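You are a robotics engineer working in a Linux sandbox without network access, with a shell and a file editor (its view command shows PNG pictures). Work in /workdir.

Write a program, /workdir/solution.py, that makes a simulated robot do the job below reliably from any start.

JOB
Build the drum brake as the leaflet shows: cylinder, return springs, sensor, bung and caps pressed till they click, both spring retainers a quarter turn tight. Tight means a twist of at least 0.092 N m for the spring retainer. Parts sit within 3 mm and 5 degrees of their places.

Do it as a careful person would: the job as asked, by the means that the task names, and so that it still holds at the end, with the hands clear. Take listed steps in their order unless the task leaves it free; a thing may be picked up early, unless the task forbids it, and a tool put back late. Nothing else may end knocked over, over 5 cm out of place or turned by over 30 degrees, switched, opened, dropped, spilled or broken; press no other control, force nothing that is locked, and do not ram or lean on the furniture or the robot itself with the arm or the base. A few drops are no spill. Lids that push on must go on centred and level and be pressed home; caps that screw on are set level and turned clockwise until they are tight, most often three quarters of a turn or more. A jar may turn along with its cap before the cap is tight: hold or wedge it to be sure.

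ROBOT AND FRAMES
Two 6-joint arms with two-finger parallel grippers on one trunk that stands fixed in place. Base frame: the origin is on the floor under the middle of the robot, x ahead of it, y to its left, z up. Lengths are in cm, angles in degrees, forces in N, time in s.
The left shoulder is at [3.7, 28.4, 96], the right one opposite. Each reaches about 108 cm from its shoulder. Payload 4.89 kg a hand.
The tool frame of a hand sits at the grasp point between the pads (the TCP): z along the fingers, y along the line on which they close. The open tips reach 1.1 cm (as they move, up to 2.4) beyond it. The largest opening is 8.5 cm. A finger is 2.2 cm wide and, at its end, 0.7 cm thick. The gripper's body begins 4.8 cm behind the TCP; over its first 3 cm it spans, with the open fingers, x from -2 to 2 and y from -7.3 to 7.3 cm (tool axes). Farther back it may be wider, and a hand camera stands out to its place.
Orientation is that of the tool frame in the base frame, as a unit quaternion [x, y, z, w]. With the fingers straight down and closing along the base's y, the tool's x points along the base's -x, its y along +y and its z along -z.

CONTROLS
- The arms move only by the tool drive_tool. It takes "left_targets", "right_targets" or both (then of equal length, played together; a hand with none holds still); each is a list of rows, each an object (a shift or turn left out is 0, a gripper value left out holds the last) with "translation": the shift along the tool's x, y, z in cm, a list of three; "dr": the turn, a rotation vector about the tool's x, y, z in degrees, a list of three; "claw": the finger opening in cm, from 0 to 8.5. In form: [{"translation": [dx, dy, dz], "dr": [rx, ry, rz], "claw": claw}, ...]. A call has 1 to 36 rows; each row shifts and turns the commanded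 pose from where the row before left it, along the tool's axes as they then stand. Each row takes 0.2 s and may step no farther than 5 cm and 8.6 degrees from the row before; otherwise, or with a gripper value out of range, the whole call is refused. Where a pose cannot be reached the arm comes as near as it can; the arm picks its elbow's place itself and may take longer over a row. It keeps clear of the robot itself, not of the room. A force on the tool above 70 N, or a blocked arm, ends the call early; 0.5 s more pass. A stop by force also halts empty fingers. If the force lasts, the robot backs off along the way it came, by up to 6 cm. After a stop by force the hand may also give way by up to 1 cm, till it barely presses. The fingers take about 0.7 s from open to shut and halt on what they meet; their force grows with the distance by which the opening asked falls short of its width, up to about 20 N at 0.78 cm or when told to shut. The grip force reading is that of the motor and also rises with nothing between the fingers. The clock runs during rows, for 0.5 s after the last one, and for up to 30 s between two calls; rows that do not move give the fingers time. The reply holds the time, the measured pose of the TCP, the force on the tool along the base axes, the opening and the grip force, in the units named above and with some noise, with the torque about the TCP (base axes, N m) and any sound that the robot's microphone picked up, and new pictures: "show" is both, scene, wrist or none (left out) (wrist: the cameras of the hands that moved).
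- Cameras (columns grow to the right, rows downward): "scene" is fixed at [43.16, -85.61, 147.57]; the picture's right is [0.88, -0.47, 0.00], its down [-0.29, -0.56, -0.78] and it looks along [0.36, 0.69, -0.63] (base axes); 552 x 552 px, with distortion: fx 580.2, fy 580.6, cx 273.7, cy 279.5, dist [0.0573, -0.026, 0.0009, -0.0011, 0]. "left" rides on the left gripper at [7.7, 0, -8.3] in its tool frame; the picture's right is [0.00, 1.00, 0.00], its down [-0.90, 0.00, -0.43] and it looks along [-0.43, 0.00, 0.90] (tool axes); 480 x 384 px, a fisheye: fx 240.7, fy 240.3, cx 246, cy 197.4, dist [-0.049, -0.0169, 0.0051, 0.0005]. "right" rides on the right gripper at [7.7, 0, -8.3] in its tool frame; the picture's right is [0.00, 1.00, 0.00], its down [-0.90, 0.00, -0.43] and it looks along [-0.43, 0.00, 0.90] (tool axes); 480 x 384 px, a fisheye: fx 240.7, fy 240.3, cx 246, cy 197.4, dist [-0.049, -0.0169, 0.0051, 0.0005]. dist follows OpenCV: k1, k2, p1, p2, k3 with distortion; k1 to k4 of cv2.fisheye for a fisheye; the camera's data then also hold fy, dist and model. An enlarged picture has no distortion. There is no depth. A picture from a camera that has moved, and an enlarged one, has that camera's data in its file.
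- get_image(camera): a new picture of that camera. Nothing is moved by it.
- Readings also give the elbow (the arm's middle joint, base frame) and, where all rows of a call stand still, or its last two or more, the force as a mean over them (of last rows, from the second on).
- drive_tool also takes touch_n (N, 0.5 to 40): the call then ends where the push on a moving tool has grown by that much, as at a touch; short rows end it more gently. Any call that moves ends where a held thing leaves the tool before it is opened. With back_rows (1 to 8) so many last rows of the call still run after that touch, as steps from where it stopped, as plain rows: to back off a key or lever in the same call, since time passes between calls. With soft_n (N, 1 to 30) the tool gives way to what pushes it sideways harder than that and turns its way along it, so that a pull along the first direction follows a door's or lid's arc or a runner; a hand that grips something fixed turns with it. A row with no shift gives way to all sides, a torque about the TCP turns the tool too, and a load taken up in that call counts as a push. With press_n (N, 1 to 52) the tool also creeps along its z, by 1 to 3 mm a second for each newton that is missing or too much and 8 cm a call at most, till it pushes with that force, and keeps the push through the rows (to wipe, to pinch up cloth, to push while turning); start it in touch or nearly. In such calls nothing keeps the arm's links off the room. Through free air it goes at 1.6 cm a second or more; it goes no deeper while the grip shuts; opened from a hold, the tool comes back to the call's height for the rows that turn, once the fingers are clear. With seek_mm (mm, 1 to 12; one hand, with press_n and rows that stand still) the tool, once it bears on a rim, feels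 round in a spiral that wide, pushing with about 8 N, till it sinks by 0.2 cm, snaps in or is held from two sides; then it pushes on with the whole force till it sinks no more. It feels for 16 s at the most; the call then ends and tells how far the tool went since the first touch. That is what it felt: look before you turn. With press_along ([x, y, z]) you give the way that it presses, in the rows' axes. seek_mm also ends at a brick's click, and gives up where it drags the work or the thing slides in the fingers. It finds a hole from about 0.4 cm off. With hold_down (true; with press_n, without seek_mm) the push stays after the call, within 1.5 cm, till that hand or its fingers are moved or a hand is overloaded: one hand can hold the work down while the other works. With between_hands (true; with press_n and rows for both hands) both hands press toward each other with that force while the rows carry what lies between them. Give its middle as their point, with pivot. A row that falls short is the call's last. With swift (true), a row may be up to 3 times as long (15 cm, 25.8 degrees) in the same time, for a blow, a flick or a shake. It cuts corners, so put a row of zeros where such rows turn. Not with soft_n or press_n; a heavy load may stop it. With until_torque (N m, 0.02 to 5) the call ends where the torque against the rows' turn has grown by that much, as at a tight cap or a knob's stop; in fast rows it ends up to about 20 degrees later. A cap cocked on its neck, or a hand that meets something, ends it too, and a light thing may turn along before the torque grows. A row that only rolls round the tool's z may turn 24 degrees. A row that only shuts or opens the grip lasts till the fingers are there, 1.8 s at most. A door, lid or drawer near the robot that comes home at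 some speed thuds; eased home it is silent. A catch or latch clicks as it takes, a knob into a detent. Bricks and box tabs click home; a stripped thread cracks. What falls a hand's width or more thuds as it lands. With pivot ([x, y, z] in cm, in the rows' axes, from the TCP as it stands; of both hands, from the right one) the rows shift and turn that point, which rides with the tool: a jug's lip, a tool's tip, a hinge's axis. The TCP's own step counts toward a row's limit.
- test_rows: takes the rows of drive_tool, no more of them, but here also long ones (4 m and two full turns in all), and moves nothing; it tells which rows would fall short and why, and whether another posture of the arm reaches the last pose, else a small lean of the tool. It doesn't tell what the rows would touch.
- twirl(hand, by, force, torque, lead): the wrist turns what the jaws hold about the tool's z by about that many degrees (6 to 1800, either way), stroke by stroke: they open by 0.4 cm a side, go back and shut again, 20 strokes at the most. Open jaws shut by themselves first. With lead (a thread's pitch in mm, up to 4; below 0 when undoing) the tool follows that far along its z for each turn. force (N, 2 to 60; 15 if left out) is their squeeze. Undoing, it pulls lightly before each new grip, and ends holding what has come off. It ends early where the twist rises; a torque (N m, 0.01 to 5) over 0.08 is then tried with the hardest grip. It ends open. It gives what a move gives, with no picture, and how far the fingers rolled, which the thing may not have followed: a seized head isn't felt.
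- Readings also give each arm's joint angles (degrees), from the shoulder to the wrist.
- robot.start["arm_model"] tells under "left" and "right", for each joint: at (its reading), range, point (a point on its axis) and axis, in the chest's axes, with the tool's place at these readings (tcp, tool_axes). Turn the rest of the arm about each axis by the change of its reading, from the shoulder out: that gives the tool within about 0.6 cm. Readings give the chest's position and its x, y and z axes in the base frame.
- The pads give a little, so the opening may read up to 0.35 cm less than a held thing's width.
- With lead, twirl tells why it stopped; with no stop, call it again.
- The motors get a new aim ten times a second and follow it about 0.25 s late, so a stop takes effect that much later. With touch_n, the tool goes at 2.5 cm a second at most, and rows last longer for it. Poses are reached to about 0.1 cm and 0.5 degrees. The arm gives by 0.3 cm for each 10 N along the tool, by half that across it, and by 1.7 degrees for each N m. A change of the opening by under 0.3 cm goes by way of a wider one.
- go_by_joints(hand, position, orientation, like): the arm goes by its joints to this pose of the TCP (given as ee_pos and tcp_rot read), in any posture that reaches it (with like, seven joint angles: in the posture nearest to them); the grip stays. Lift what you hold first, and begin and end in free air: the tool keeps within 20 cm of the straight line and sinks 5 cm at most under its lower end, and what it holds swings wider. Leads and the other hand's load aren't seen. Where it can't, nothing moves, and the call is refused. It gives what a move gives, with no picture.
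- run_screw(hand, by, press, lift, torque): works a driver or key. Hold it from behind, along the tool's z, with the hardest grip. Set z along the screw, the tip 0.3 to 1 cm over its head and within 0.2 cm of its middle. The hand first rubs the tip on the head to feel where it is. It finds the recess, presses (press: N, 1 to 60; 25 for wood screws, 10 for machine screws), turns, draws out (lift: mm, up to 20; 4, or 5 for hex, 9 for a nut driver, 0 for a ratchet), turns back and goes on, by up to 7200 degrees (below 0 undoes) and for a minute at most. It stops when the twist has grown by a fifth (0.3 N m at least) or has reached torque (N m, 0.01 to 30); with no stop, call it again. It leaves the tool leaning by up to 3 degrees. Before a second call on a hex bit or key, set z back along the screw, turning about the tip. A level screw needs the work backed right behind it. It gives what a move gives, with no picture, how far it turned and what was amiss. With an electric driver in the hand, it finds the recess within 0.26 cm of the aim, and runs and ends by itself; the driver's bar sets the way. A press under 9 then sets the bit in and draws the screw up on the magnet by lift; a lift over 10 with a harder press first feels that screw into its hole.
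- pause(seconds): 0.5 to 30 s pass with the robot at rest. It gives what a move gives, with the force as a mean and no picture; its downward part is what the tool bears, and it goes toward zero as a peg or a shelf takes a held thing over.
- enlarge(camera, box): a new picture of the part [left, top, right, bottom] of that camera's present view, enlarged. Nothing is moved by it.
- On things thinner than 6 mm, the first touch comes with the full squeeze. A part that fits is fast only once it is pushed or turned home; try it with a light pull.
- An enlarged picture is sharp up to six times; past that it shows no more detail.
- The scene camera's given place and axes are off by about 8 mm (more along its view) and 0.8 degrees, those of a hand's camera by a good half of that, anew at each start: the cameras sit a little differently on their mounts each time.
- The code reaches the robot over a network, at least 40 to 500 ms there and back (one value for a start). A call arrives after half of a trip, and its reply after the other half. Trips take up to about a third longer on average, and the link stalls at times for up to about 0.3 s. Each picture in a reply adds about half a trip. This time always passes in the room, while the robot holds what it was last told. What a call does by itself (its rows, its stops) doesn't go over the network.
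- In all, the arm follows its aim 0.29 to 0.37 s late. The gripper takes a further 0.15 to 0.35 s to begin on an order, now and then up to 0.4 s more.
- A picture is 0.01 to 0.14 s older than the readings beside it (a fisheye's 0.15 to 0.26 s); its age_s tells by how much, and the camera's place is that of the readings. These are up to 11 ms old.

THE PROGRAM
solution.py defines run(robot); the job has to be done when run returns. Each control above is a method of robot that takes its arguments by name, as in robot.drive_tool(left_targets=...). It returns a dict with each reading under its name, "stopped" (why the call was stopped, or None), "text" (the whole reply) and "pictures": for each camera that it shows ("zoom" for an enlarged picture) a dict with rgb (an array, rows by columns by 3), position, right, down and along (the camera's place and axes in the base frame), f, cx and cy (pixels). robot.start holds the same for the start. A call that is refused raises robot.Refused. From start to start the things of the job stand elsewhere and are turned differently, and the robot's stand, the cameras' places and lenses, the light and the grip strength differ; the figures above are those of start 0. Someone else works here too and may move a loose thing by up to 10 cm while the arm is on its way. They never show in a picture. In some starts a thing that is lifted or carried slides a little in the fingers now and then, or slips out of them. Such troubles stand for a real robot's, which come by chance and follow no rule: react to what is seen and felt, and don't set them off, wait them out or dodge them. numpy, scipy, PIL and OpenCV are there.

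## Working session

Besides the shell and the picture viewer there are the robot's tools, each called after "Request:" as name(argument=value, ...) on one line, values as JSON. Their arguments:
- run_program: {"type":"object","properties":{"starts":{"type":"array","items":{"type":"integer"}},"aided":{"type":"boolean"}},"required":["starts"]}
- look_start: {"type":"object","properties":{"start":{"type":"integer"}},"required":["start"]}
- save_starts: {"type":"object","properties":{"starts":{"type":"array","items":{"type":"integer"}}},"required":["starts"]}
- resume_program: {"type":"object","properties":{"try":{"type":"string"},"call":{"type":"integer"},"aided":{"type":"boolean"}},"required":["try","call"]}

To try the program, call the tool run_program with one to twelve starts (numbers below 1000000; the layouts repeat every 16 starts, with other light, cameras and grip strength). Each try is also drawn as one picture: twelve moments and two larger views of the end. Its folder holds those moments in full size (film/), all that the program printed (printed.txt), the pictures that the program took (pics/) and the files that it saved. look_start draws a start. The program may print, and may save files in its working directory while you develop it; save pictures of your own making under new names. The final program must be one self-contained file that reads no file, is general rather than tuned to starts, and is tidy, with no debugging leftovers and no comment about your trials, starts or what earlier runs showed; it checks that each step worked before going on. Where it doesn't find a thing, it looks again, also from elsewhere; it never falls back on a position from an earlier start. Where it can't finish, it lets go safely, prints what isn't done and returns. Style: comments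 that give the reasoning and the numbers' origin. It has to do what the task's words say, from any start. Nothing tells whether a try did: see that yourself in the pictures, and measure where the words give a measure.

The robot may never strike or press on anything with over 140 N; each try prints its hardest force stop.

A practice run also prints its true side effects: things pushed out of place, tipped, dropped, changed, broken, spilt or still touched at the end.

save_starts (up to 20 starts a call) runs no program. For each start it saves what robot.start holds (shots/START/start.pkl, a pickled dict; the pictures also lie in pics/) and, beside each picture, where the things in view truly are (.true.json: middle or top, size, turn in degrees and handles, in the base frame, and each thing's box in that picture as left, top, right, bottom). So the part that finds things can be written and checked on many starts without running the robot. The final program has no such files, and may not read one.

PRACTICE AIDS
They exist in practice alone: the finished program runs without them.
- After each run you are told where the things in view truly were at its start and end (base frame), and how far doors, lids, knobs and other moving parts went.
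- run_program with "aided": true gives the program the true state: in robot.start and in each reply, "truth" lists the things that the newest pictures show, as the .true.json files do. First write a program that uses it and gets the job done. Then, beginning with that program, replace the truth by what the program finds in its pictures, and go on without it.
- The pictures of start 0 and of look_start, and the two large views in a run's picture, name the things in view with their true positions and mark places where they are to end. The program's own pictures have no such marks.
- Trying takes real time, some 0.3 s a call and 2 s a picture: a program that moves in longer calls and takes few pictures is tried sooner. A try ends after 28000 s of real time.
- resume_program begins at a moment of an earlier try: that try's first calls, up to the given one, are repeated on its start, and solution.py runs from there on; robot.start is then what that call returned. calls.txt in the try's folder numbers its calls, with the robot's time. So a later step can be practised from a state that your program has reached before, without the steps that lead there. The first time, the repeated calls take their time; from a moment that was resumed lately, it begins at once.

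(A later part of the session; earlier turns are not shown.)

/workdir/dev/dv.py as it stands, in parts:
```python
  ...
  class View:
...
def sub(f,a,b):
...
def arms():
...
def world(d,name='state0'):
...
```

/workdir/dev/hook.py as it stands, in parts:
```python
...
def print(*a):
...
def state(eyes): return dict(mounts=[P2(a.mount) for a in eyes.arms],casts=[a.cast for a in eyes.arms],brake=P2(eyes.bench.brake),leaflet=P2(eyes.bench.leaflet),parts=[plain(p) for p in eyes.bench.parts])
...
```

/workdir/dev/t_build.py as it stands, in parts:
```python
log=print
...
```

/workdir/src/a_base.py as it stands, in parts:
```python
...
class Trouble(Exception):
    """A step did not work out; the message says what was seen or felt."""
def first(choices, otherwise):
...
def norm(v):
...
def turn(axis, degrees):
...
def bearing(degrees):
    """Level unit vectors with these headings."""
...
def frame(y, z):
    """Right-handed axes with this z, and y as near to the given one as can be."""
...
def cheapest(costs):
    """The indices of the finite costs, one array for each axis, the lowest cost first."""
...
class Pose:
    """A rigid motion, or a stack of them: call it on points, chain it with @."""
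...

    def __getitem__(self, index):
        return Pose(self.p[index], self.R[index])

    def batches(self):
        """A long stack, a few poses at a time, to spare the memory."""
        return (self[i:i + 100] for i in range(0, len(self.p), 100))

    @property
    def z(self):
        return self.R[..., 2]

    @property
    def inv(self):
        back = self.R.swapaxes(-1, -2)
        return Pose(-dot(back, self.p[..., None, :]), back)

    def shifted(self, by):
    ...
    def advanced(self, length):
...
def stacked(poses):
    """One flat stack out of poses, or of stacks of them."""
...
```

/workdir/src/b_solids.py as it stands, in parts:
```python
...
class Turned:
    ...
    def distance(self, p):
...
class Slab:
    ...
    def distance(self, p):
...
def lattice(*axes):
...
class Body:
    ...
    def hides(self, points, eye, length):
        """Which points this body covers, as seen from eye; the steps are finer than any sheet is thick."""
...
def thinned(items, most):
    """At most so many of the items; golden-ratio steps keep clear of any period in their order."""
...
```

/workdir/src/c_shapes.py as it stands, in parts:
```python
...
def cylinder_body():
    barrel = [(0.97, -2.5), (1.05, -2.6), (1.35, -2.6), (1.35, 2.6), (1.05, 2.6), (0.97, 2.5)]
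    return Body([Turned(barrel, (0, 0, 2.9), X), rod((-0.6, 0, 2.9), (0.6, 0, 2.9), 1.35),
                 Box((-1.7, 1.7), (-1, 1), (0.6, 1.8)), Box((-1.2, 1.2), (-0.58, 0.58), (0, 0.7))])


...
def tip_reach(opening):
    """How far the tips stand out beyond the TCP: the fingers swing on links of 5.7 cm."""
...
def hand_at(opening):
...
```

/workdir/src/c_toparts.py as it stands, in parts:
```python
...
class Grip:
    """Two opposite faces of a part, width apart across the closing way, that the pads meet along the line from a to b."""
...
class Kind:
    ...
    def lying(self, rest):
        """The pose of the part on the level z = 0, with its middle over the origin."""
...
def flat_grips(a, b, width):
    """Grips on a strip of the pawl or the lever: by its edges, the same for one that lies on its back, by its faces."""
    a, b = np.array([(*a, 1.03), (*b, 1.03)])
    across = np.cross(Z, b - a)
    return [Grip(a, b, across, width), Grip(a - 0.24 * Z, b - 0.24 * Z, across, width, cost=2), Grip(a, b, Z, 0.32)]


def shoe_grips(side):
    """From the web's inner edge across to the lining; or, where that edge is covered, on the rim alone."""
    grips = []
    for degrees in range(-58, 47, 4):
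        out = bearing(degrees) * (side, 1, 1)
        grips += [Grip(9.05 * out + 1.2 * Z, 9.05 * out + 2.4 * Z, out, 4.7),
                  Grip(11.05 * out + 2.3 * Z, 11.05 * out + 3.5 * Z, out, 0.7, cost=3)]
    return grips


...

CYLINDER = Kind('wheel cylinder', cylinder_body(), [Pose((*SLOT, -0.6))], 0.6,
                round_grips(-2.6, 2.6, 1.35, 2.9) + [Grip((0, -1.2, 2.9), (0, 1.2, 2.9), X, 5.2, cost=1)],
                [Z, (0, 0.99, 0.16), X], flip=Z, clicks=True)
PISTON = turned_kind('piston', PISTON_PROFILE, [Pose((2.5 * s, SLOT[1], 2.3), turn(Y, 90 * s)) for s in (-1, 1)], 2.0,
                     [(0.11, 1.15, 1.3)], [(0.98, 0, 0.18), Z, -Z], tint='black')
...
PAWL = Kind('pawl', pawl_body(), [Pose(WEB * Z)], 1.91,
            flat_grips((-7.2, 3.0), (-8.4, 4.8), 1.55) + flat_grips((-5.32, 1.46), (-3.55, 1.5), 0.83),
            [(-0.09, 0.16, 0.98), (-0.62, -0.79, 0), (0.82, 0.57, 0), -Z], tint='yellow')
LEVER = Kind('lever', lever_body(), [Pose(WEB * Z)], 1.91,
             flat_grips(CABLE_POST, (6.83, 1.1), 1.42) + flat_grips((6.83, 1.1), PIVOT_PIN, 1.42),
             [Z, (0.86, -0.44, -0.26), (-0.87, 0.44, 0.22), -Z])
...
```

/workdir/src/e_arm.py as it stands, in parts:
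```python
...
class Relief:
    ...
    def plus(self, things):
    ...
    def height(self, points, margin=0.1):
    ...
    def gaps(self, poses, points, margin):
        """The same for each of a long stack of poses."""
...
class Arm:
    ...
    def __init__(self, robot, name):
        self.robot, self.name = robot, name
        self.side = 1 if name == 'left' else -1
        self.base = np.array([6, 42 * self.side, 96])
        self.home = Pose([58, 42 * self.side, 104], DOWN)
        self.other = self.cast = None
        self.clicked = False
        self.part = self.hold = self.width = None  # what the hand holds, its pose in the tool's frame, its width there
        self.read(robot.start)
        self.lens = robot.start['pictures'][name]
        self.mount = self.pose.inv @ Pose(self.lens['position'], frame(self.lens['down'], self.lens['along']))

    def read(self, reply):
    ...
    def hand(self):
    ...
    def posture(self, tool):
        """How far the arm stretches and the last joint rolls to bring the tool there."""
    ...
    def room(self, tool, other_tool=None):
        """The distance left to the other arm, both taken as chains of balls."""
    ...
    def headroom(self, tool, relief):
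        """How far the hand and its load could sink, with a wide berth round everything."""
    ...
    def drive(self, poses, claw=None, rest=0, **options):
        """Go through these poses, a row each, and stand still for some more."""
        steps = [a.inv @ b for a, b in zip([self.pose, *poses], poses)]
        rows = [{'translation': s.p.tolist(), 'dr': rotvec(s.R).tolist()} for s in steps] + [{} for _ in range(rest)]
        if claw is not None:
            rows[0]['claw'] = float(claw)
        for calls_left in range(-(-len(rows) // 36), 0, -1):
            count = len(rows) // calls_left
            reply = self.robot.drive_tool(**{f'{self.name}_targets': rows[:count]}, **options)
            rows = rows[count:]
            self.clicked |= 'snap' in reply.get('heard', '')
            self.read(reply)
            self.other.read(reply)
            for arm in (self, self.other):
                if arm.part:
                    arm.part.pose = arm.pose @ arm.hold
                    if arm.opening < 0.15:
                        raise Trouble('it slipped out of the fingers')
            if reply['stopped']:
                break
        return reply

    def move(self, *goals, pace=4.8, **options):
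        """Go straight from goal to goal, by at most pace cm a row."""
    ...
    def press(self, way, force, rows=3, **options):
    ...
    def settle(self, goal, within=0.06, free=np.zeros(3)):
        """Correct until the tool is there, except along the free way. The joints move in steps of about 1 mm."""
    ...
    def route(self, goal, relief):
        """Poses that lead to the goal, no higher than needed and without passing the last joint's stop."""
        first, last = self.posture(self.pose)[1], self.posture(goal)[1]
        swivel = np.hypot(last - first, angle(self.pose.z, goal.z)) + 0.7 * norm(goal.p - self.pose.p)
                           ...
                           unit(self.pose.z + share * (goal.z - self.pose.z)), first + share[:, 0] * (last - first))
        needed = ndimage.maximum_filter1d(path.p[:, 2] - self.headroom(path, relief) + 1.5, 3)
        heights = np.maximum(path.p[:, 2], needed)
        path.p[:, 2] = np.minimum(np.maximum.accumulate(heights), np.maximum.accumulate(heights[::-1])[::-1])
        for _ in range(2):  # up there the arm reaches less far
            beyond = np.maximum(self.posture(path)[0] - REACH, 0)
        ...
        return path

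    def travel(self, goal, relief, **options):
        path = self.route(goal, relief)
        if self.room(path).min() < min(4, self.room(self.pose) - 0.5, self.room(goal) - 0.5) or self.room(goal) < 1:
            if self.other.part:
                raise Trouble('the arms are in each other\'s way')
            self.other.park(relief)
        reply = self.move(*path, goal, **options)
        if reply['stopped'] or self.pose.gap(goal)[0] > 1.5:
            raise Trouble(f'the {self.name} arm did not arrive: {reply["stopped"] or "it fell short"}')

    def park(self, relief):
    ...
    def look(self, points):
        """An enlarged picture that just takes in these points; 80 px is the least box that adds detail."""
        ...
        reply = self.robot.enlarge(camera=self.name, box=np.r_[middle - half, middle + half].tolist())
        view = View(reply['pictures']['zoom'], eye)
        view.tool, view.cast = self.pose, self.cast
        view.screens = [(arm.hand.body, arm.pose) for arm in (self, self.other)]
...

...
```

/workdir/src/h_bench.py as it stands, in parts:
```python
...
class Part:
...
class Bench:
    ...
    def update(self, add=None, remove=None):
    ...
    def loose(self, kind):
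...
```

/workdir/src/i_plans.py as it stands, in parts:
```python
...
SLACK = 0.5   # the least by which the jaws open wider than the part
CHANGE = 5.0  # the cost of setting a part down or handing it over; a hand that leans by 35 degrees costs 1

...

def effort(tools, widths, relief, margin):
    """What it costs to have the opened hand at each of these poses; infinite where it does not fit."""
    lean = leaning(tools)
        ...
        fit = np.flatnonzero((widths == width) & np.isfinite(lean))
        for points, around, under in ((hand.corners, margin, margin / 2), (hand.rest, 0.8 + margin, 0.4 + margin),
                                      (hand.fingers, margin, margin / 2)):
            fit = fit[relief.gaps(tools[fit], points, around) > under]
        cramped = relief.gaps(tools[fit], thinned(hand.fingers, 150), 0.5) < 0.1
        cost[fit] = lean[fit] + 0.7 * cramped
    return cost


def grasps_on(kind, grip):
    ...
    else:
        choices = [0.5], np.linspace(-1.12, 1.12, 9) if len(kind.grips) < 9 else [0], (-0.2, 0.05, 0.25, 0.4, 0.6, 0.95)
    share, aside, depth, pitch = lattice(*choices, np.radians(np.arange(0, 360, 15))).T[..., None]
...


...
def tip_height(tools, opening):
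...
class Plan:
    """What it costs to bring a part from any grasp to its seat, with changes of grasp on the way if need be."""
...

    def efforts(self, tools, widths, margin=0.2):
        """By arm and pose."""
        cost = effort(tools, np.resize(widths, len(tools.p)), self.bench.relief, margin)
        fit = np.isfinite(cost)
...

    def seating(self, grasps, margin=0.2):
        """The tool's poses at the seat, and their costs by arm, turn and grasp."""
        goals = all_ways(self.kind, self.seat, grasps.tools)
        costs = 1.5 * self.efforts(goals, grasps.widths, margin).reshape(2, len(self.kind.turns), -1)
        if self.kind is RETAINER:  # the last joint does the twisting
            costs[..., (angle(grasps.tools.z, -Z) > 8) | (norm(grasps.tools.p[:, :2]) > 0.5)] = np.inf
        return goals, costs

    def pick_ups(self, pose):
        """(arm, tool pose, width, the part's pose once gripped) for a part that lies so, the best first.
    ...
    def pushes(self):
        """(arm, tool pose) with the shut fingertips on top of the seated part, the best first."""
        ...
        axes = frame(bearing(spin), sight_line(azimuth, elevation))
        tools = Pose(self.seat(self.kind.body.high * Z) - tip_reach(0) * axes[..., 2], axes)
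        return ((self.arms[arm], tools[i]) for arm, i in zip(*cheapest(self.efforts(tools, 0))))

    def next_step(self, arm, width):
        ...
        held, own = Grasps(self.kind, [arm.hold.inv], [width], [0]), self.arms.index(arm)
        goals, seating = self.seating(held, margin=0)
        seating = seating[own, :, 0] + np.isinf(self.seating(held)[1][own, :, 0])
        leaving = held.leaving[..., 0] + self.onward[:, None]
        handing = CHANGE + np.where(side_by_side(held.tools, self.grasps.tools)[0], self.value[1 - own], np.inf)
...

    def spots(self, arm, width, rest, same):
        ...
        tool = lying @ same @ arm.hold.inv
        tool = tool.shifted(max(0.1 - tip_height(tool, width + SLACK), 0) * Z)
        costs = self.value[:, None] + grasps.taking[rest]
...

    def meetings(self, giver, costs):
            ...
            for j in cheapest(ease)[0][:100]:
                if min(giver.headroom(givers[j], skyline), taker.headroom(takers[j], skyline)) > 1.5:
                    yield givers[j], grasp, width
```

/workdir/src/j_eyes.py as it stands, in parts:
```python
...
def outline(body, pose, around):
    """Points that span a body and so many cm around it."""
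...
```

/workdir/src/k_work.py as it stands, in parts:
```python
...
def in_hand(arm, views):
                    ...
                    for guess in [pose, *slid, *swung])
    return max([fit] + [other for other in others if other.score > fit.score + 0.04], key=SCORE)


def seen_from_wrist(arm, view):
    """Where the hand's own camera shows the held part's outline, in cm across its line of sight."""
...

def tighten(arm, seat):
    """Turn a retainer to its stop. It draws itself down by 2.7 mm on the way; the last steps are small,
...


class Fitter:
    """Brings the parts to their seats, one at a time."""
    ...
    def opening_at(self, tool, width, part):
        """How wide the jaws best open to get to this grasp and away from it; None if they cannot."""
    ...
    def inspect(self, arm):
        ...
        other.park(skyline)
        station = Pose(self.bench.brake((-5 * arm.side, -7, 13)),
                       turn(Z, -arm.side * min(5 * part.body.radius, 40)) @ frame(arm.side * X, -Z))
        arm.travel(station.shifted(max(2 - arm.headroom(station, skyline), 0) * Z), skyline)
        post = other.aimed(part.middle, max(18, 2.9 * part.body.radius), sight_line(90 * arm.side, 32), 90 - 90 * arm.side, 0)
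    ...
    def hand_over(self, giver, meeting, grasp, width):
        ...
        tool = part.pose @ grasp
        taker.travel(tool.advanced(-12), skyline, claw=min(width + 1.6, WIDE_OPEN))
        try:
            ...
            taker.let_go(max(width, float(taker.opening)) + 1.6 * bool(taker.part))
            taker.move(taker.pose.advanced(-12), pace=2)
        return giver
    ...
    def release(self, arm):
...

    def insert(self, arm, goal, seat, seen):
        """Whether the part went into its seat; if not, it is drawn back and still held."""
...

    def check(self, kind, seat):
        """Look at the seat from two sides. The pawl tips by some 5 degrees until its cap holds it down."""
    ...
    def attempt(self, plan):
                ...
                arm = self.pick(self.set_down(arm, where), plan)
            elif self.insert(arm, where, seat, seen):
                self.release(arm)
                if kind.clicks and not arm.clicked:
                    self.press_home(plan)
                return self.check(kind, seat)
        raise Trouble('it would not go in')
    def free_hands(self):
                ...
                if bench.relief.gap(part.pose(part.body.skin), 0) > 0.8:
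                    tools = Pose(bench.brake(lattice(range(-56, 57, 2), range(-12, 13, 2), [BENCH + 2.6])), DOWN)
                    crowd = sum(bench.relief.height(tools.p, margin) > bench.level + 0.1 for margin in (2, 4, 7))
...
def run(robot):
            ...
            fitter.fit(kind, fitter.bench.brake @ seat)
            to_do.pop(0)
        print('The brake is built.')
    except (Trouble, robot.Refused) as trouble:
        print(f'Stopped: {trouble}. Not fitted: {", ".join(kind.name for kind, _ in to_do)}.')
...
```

```bash
cd /workdir; ./dv <<'E'
sub('c_shapes',"Box((-1.7, 1.7), (-1, 1), (0.6, 1.8)), Box((-1.2, 1.2), (-0.58, 0.58), (0, 0.7))])","Box((-1.7, 1.7), (-1, 1), (0.68, 1.8)), Box((-1.2, 1.2), (-0.58, 0.58), (0, 0.75))])")
sub('c_toparts',"[Pose((*SLOT, -0.6))], 0.6,","[Pose((*SLOT, -0.7))], 0.7,")
sub('c_toparts',"SLOT[1], 2.3)","SLOT[1], 2.18)")
sub('c_toparts','''def shoe_grips(side):''','''def boss_grips(*places):
    """Grips from all sides of the bosses of a pawl or a lever that lies on its back."""
    return [Grip((*at, 0.05), (*at, 0.85), way, 1.6, cost=1) for at in places for way in bearing(np.arange(0, 180, 45))]


def shoe_grips(side):''')
sub('c_toparts','''    """Grips on a strip of the pawl or the lever: by its edges, the same for one that lies on its back, by its faces."""
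    a, b = np.array([(*a, 1.03), (*b, 1.03)])
    across = np.cross(Z, b - a)
    return [Grip(a, b, across, width), Grip(a - 0.24 * Z, b - 0.24 * Z, across, width, cost=2), Grip(a, b, Z, 0.32)]''','''    """Grips on a strip of the pawl or the lever: by its edges, the same for one that lies on its back, by its faces."""
    a, b = np.array([(*a, 1.03), (*b, 1.03)])
    across = np.cross(Z, b - a)
    return [Grip(a, b, across, width), Grip(a - 0.24 * Z, b - 0.24 * Z, across, width, cost=4), Grip(a, b, Z, 0.32)]''')
sub('c_toparts',"flat_grips((-5.32, 1.46), (-3.55, 1.5), 0.83),","flat_grips((-5.32, 1.46), (-3.55, 1.5), 0.83) + boss_grips((-8.4, 4.8)),")
sub('c_toparts',"flat_grips((6.83, 1.1), PIVOT_PIN, 1.42),","flat_grips((6.83, 1.1), PIVOT_PIN, 1.42) + boss_grips(CABLE_POST, PIVOT_PIN),")
sub('i_plans',"if len(kind.grips) < 9 else [0]","if kind not in SHOES else [0]")
sub('i_plans','''def effort(tools, widths, relief, margin):
    """What it costs to have the opened hand at each of these poses; infinite where it does not fit."""''','''def effort(tools, widths, relief, care):
    """What it costs to have the opened hand at each of these poses; infinite where it does not fit.

    care is the cost of each millimetre by which the fingers come closer than two to something.
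    """''')
sub('i_plans','''        for points, around, under in ((hand.corners, margin, margin / 2), (hand.rest, 0.8 + margin, 0.4 + margin),
                                      (hand.fingers, margin, margin / 2)):
            fit = fit[relief.gaps(tools[fit], points, around) > under]
        cramped = relief.gaps(tools[fit], thinned(hand.fingers, 150), 0.5) < 0.1
        cost[fit] = lean[fit] + 0.7 * cramped
''','''        for points, around, under in ((hand.corners, 0, 0), (hand.rest, 0.9, 0.5), (hand.fingers, 0, 0)):
            fit = fit[relief.gaps(tools[fit], points, around) > under]
        cost[fit] = lean[fit]
        for around, under, more in ((0.5, 0.1, 0.7), (0.2, 0.1, care), (0.1, 0.05, care)):
            fit = fit[relief.gaps(tools[fit], hand.fingers, around) < under]
            cost[fit] += more
''')
sub('i_plans','''def efforts(self, tools, widths, margin=0.2):''','''def efforts(self, tools, widths, care=CHANGE):''')
sub('i_plans',"self.bench.relief, margin)","self.bench.relief, care)")
sub('i_plans',"def seating(self, grasps, margin=0.2):","def seating(self, grasps, care=CHANGE):")
sub('i_plans',"grasps.widths, margin).reshape","grasps.widths, care).reshape")
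sub('i_plans','''        return goals, costs
''','''        if self.kind is PISTON:  # wrist and camera keep to their side, as the other hand steadies the cylinder
            crowding = self.seat.inv(goals([(-5.5, 0, -8.3), (10, 0, -8.3)]))[..., 2].min(1) < -1.5 + care / 5
            costs[:, crowding.reshape(costs.shape[1:])] = costs[int(self.seat.z @ Y > 0)] = np.inf
        return goals, costs
''')
sub('i_plans','''        goals, seating = self.seating(held, margin=0)
        seating = seating[own, :, 0] + np.isinf(self.seating(held)[1][own, :, 0])
''','''        goals, seating = self.seating(held, care=0.4)
        seating = seating[own, :, 0]
''')
sub('i_plans',"tool = tool.shifted(max(0.1 - tip_height(tool, width + SLACK), 0) * Z)","tool = tool.shifted(max(0.16 - tip_height(tool, width + SLACK), 0) * Z)")
E
cat > dev/mc.py <<'E'
from dv import *
A=arms();rng=np.random.default_rng(int(sys.argv[1]))
d='022_start38';states=sorted(int(re.findall(r'state(\d+)',f)[0]) for f in glob.glob(f'/workdir/runs/{d}/state*'))
todo=[(k,s) for k in KINDS for s in k.seats]
F=Fitter.__new__(Fitter);F.arms=A
for (kind,seat),n in list(zip(todo,states))[int(sys.argv[1])%2::2]:
    b,st=world(d,f'state{n}');b.update(remove=b.loose(kind)[0]);F.bench=b
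    t=time.time();plan=Plan(kind,b.brake@seat,A,b);t1=time.time()-t
    bad=[];N=0;ask=0
    while N<30:
        rest=kind.rests[rng.integers(len(kind.rests))];xy=rng.uniform((-40,-17),(40,17))*(.35 if N%3==0 else 1)
        pose=Pose(b.brake([*xy,BENCH]),turn(Z,rng.uniform(0,360)))@kind.lying(rest)
        rel=b.relief if norm(xy)<12.5 else b.floor.plus([(p.body,p.pose) for p in b.parts if not p.seated])
        pts=pose(kind.body.skin);pose=pose.shifted(-rel.gap(pts,0)*Z)
        h=rel.height(pts,0)
        if kind.body.radius<4 and np.ptp(h)>.3 or norm(xy)>12.5 and (np.ptp(h)>1.1 or PLATE.distance(b.brake.inv(pose(kind.body.skin))).min()<0): continue
        N+=1
        c=next((c for c in plan.pick_ups(pose) if F.opening_at(*c[1:3],Part(kind,pose,1))),None)
        if c is None: bad.append((*xy.round(0),round(norm(xy),1),round(pose.z[2],1)))
        else: ask+=c[3].gap(pose)[1]>5
    print(kind.name,len(plan.grasps.costs),round(t1,1),round(time.time()-t),plan.value.min(1),'askew',ask,'bad',len(bad),bad,flush=True)
E
cd dev; (timeout 560 python mc.py 0 > /tmp/a0 2>&1 &  timeout 560 python mc.py 1 > /tmp/a1 2>&1; wait); cat /tmp/a0 /tmp/a1
```

```text
wheel cylinder 3274 0.3 3 [1.417 1.419] askew 1 bad 0 []
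piston 886 0.2 9 [11.142  4.342] askew 0 bad 0 []
sensor 918 0.4 8 [1.139 1.138] askew 0 bad 1 [(-6.0, 12.0, 13.0, 0.0)]
silver shoe 5396 0.6 4 [1.897 2.365] askew 0 bad 0 []
red return spring 12310 1.3 5 [2.818 2.82 ] askew 0 bad 0 []
hold-down spring 894 0.3 6 [1.351 1.5  ] askew 1 bad 7 [(10.0, 1.0, 9.6, 0.0), (1.0, 13.0, 13.3, 0.0), (-2.0, 1.0, 2.1, 0.0), (-12.0, -5.0, 12.7, 0.0), (5.0, 0.0, 5.5, 0.0), (9.0, 2.0, 9.3, 0.0), (12.0, 4.0, 12.5, 0.0)]
spring retainer 822 0.3 2 [1.564 1.866] askew 2 bad 7 [(13.0, -2.0, 12.8, 0.0), (2.0, 14.0, 13.9, 1.0), (9.0, -3.0, 9.4, 1.0), (-2.0, -13.0, 12.6, -1.0), (-12.0, -3.0, 12.8, 0.0), (13.0, 4.0, 13.1, 0.0), (-4.0, -4.0, 5.3, 1.0)]
pawl 7236 0.3 1 [2.404 2.833] askew 2 bad 4 [(12.0, 4.0, 12.6, 1.0), (12.0, -4.0, 12.8, 1.0), (13.0, -5.0, 14.1, 1.0), (-14.0, 6.0, 14.9, 1.0)]
pivot cap 822 0.1 1 [2.631 2.933] askew 1 bad 5 [(-14.0, 3.0, 14.2, 0.0), (13.0, -2.0, 13.3, 1.0), (13.0, -3.0, 13.0, 0.0), (13.0, -1.0, 12.6, 1.0), (7.0, -3.0, 7.5, 0.0)]
piston 886 0.2 6 [ 4.376 11.176] askew 0 bad 3 [(10.0, 9.0, 13.6, 0.2), (-1.0, 13.0, 13.5, -1.0), (14.0, -3.0, 14.3, 0.2)]
bung 238 0.2 2 [2.018 2.018] askew 0 bad 3 [(-12.0, -4.0, 12.8, 0.5), (-12.0, -1.0, 12.5, -1.0), (-14.0, -2.0, 14.0, 0.5)]
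blue shoe 5344 0.7 5 [1.522 1.247] askew 0 bad 0 []
strut 9860 1.0 3 [1.077 1.074] askew 0 bad 1 [(6.0, 11.0, 12.5, 1.0)]
green return spring 9604 0.8 3 [2.308 2.309] askew 0 bad 2 [(-9.0, -11.0, 14.4, -1.0), (-12.0, -4.0, 12.7, 0.8)]
hold-down spring 894 0.3 6 [1.71  1.352] askew 0 bad 4 [(-31.0, 1.0, 31.4, 0.0), (1.0, 1.0, 1.1, 0.0), (-5.0, 1.0, 5.1, 1.0), (6.0, 1.0, 5.8, 1.0)]
spring retainer 822 0.4 3 [3.127 1.534] askew 0 bad 11 [(9.0, 3.0, 9.6, -1.0), (-13.0, -3.0, 13.1, 0.0), (13.0, -3.0, 13.3, -1.0), (-10.0, 9.0, 13.2, 1.0), (9.0, 2.0, 9.3, -1.0), (-8.0, -3.0, 8.9, 1.0), (12.0, -4.0, 12.7, 0.0), (-4.0, 1.0, 4.4, 1.0), (4.0, 1.0, 4.1, 1.0), (12.0, 3.0, 12.6, -1.0), (11.0, -6.0, 12.6, -1.0)]
lever 4872 0.5 1 [1.71  1.715] askew 1 bad 1 [(11.0, 11.0, 15.7, 0.2)]
pivot cap 822 0.2 2 [2.933 2.631] askew 1 bad 4 [(-8.0, 11.0, 13.5, 0.0), (4.0, 0.0, 4.1, 1.0), (13.0, -1.0, 13.1, 1.0), (12.0, 4.0, 13.1, 1.0)]
```

```bash
cd /workdir; ./dv <<'E'
sub('e_arm','''        self.clicked = False
        self.part''','''        self.clicked, self.pops = False, []  # whether a catch was heard to take; where the hand was when one let go
        self.part''')
sub('e_arm','''            self.clicked |= 'snap' in reply.get('heard', '')
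            self.read(reply)
''','''            self.read(reply)
            self.listen(reply)
''')
sub('e_arm','''    @property
    def hand(self):''','''    def listen(self, reply):
        heard = reply.get('heard', '')
        self.clicked = (self.clicked or 'snap' in heard) and 'pop' not in heard
        self.pops += [self.pose.p] * heard.count('pop')

    @property
    def hand(self):''')
sub('e_arm','''        view = View(reply['pictures']['zoom'], eye)
''','''        self.listen(reply)
        view = View(reply['pictures']['zoom'], eye)
''')
sub('e_arm','''        needed = ndimage''','''        if self.part:  # a load is carried low, so that it does not fall far if it slips
            path.p[1:-1, 2] = min(self.pose.p[2], goal.p[2])
        needed = ndimage''')
sub('e_arm','''        heights = np.maximum(path.p[:, 2], needed)
        path.p[:, 2] = np.minimum(np.maximum.accumulate(heights), np.maximum.accumulate(heights[::-1])[::-1])
''','''        heights = np.maximum(path.p[:, 2], needed)
        path.p[:, 2] = np.minimum(np.maximum.accumulate(heights), np.maximum.accumulate(heights[::-1])[::-1])
''')
sub('e_arm',"path.p[1:-1, 2] = min","path.p[:, 2] = min")
sub('e_arm','''    def travel(self, goal, relief, **options):
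        path = self.route(goal, relief)
        if self.room(path).min() < min(4, self.room(self.pose) - 0.5, self.room(goal) - 0.5) or self.room(goal) < 1:
            if self.other.part:
                raise Trouble('the arms are in each other\\'s way')
            self.other.park(relief)
        reply = self.move(*path, goal, **options)
''','''    def hindered(self, goal, relief, other_tool=None):
        """Whether the other arm is in the way to the goal."""
        here, between, there = (self.room(tool, other_tool).min() for tool in (self.pose, self.route(goal, relief), goal))
        return between < min(4, here - 0.5, there - 0.5) or there < 1

    def travel(self, goal, relief, **options):
        if self.hindered(goal, relief):
            if self.other.part:
                raise Trouble("the arms are in each other's way")
            self.other.park(relief)
        reply = self.move(*self.route(goal, relief), goal, pace=2 if self.part else 4.8, **options)
        if reply['stopped'] or self.pose.gap(goal)[0] > 1.5: log(reply['text'], goal.p, goal.R, self.other.pose.R)  # DEBUG
''')
sub('i_plans','''                if min(giver.headroom(givers[j], skyline), taker.headroom(takers[j], skyline)) > 1.5:
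''','''                if (min(giver.headroom(givers[j], skyline), taker.headroom(takers[j], skyline)) > 1.5
                        and giver.room(givers[j]) > 5 and taker.room(takers[j].advanced(-AWAY), givers[j]) > 2
                        and not giver.hindered(givers[j], skyline)
                        and not taker.hindered(takers[j].advanced(-AWAY), skyline, givers[j])):
''')
sub('i_plans','''CHANGE = 5.0 ''','''AWAY = 12     # from so far back a hand goes straight along its fingers to get close to the other
CHANGE = 5.0 ''')
sub('k_work',"tool.advanced(-12), skyline","tool.advanced(-AWAY), skyline")
sub('k_work',"taker.pose.advanced(-12), pace=2","taker.pose.advanced(-AWAY), pace=2")
sub('k_work',"Pose(bench.brake(lattice(range(-56, 57, 2), range(-12, 13, 2), [BENCH + 2.6])), DOWN)","stacked([Pose(p, DOWN) for p in bench.brake(lattice(range(-56, 57, 2), range(-12, 13, 2), [BENCH + 2.6]))])")
sub('k_work','''    return max([fit] + [other for other in others if other.score > fit.score + 0.04], key=SCORE)
''','''    return max([fit, *others], key=lambda one: one.score * min(0.5 + one.seen, 1) + 0.04 * (one is fit))


def shown(arm, degrees):
    """How much of the held part is to be seen from opposite the hand's camera, or so many degrees to one side of that."""
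    body, eye = arm.part.body, turn(Z, degrees) @ (-15, 0, -8)
    points = arm.hold(thinned(body.skin, 1000))
    points = points[~arm.hand.body.hides(points, eye, 9)]
    return len(np.unique(((points @ frame(Z, eye))[:, :2] * 4).round(), axis=0))
''')
sub('k_work','''        station = Pose(self.bench.brake((-5 * arm.side, -7, 13)),
                       turn(Z, -arm.side * min(5 * part.body.radius, 40)) @ frame(arm.side * X, -Z))
''','''        aslant = arm.side * min(5 * part.body.radius, 40)
        if shown(arm, aslant) < 0.4 * shown(arm, 70 * arm.side):
            aslant = 70 * arm.side
        station = Pose(self.bench.brake((-5 * arm.side, -7, 13)), turn(Z, -aslant) @ frame(arm.side * X, -Z))
''')
s=open('/workdir/src/k_work.py').read()
a=s.index('    def insert(self');b=s.index('    def check(self')
s=s[:a]+'''    @contextlib.contextmanager
    def steadying(self, arm):
        """This hand holds the cylinder down meanwhile: a push of 7 N at the bore would tip it out of its catch."""
        lean = frame(arm.side * X, (0.2, -0.65 * arm.side, -1))
        tool = Pose(self.bench.brake(CYLINDER.seats[0]((CYLINDER.body.high + 0.6) * Z)), lean).advanced(-tip_reach(0))
        arm.travel(tool.advanced(-AWAY).shifted(0.6 * Z), self.bench.skyline, claw=0)
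        try:
            if arm.move(tool.shifted(0.6 * Z), pace=0.5, touch_n=5)['stopped']:
                raise Trouble('the hand that was to steady the cylinder met something')
            arm.move(tool, pace=0.15, touch_n=3)
            arm.press(-Z, 8)
            arm.press(-Z, 25, rows=5, hold_down=True)
            log('  steady', arm.pose.p - tool.p, arm.force)  # DEBUG
            yield
        finally:
            arm.move(arm.pose.shifted(1.5 * Z), tool.advanced(-AWAY).shifted(1.5 * Z), pace=1)

    def bring(self, arm, goal, seat, seen):
        """Whether the part went into its seat and was let go there; if not, it is still held."""
        part = arm.part
        start = goal.shifted((part.kind.depth + 0.35) * seat.z)
        arm.travel(start.shifted(3 * Z), self.bench.skyline, rest=1)
        now = seen_from_wrist(arm, arm.look(outline(part.body, part.pose, 1.0)))
        log('  slid', abs(now[0] - seen[0]).max(), seen[1], now[1])  # DEBUG
        if abs(now[0] - seen[0]).max() > 0.08 + 0.01 * part.body.radius or now[1] < 0.6 * seen[1]:
            return False
        if not arm.move(start, pace=0.5, touch_n=5)['stopped']:
            with self.steadying(arm.other) if part.kind is PISTON else contextlib.nullcontext():
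                arm.settle(start, free=seat.z)
                if insert(arm, goal, -seat.z):
                    if part.kind is RETAINER:
                        tighten(arm, seat)
                    self.release(arm)
                    return True
                arm.move(start, pace=0.5)
        arm.move(start.shifted(3 * Z), pace=0.5)
        return False

    def press_home(self, plan, most):
        """Press on top of a part, harder than the grip on its sides allows; whether that made it click."""
        arm, tool = first(plan.pushes(), 'there is no room to press on it')
        arm.travel(tool.shifted(2 * Z), self.bench.skyline, claw=0)
        arm.clicked = False
        arm.move(tool, pace=0.2, touch_n=4)
        for force in range(8, most + 1, 8):
            if not arm.clicked:
                arm.press(-Z, force, rows=5)
                log('   top', plan.kind.name, force, arm.pose.p - tool.p, arm.clicked)  # DEBUG
        arm.move(tool.shifted(3 * Z), pace=1)
        return arm.clicked

    def mend(self):
        """A pop tells that some catch has let go: press on the clicked parts, the nearest first, until one clicks again."""
        bench = self.bench
        for arm in 3 * self.arms:
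            if arm.pops:
                where = arm.pops.pop()
                for part in sorted(bench.parts, key=lambda one: one.body.distance(one.pose.inv(where[None]))[0]):
                    if part.seated and part.kind.clicks and self.press_home(Plan(part.kind, part.pose, self.arms, bench), 16):
                        break

'''+s[b:]
s=s.replace('''            elif self.insert(arm, where, seat, seen):
                self.release(arm)
                if kind.clicks and not arm.clicked:
                    self.press_home(plan)
''','''            elif self.bring(arm, where, seat, seen):
                if kind.clicks and not arm.clicked and not self.press_home(plan, 40):
                    raise Trouble('it did not click')
''')
s=s.replace('''def tighten(arm, seat):''','''def insert(arm, goal, way):
    """Push the held part this way, and feel for the hole if it bears on a rim; whether it went home."""
    kind = arm.part.kind

    def short():
        return (goal.p - arm.pose.p) @ way

    def note(what):  # DEBUG
        log('  ', what, arm.pose.p - goal.p, arm.force, 'CLICK' * arm.clicked)  # DEBUG

    def home():  # a catch or a thread begins up to 3 mm above the seat
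        return arm.clicked or short() < (0.45 if kind is RETAINER else 0.25)

    def push(force):
        for _ in range(4):
            before = short()
            arm.press(way, force, rows=5)
            note(f'p{force}')  # DEBUG
            if home() or before - short() < 0.3:
                return

    arm.clicked = False
    arm.move(goal, pace=0.2, touch_n=4)
    note('down')  # DEBUG
    push(6)
    if kind.clicks and not arm.clicked:
        push(12)  # from about 15 N on, parts slide in the fingers
    if not home():
        arm.press(way, 10, seek_mm=3)
        note('seek')  # DEBUG
    return home()


def tighten(arm, seat):''')
s=s.replace('''            to_do.pop(0)
''','''            to_do.pop(0)
            fitter.mend()
''')
open('/workdir/src/k_work.py','w').write(s)
sub('i_plans','''        tools = Pose(self.seat(self.kind.body.high * Z) - tip_reach(0) * axes[..., 2], axes)
        return ((self.arms[arm], tools[i]) for arm, i in zip(*cheapest(self.efforts(tools, 0))))''','''        tools = Pose(self.seat(self.kind.body.high * Z) - tip_reach(0) * axes[..., 2], axes)
        return ((self.arms[arm], tools[i]) for arm, i in zip(*cheapest(self.efforts(tools.shifted(0.6 * Z), 0))))''')
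E
cat >> dev/t_build.py <<'E'
_r0=_run
def _run(robot):
    _r0(robot)
    if robot.start.get('truth'):
        t=robot.get_image(camera='scene').get('truth');t=t['things'] if isinstance(t,dict) else t
        print('   tilts',[(x['name'][-8:],x['tilt']) for x in t if x['tilt'] not in(0,90)])
E
./dv <<'E'
A=arms();L,R=A
for a in A: a.pose=a.home
b,st=world('022_start38','state163');b.update(remove=b.loose(PISTON)[0])
for seat in PISTON.seats:
    plan=Plan(PISTON,b.brake@seat,A,b);goals,c=plan.seating(plan.grasps);c=(c+plan.grasps.costs).reshape(2,-1)
    ai,ii=cheapest(c);out=[]
    for a,i in list(zip(ai,ii))[:2400:240]:
        arm=A[a].other;g=goals[i]
        lean = frame(arm.side * X, (0.2, -0.65 * arm.side, -1))
        tool = Pose(b.brake(CYLINDER.seats[0]((CYLINDER.body.high + 0.6) * Z)), lean).advanced(-tip_reach(0))
        h=hand_at(4.6);P=np.vstack([h.fingers,h.rest])
        print(A[a].name,g.z,g.R[:,0],[round(hand_at(0).whole.distance(tool.inv(g.shifted(u*Z)(P))).min(),2) for u in(0,2,4)],arm.hindered(tool.advanced(-AWAY),b.skyline,g),arm.room(tool.advanced(-AWAY),g),arm.posture(tool),b.relief.gap(tool(hand_at(0).rest),1))
E
```

```text
left [-0.001 -0.5   -0.866] [ 0.001  0.866 -0.5  ] [1.2, 1.2, 1.2] False 5.9930125528539975 (72.75773598189035, -73.12400859178756) 3.059003886887737
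left [ 0.182 -0.707 -0.683] [-0.184 -0.707  0.683] [1.2, 1.2, 1.2] False 5.642900264390034 (72.75773598189035, -73.12400859178756) 3.059003886887737
right [ 0.001  0.5   -0.866] [-0.001 -0.866 -0.5  ] [1.2, 1.2, 1.2] False 5.964534089669289 (73.46002599844155, 71.61749791684605) 3.039003886887741
right [ 0.184  0.707 -0.683] [ 0.182 -0.707 -0.683] [1.2, 1.2, 1.2] False 6.578642776810028 (73.46002599844155, 71.61749791684605) 3.039003886887741
```

```bash
cd /workdir; cat > solution.py <<'E'
RESUME=None;STOP='none'
exec(open('/workdir/dev/hook.py').read())
exec(open('/workdir/dev/t_build.py').read())
E
cat > sm <<'E'
#!/bin/bash
cd /workdir; for d in runs/$1*; do echo "--- $d"; awk '/^== /{h=$0} !/^  (pre|insp|step|slid|check|follow|twist|steady)|^   |^== [^E]|## [0-9]* [0-9.]* snap (None|.*force on the tool ch)/{ if(h!="" && $0!~/END/){print h;h=""} print}' $d/log.txt | sed 's/stopped in row//; s/; the commanded pose.*//; s/array//g; s/  */ /g' | cut -c1-${2:-200} | tail -n +2; done
E
```

```text
(no output)
```

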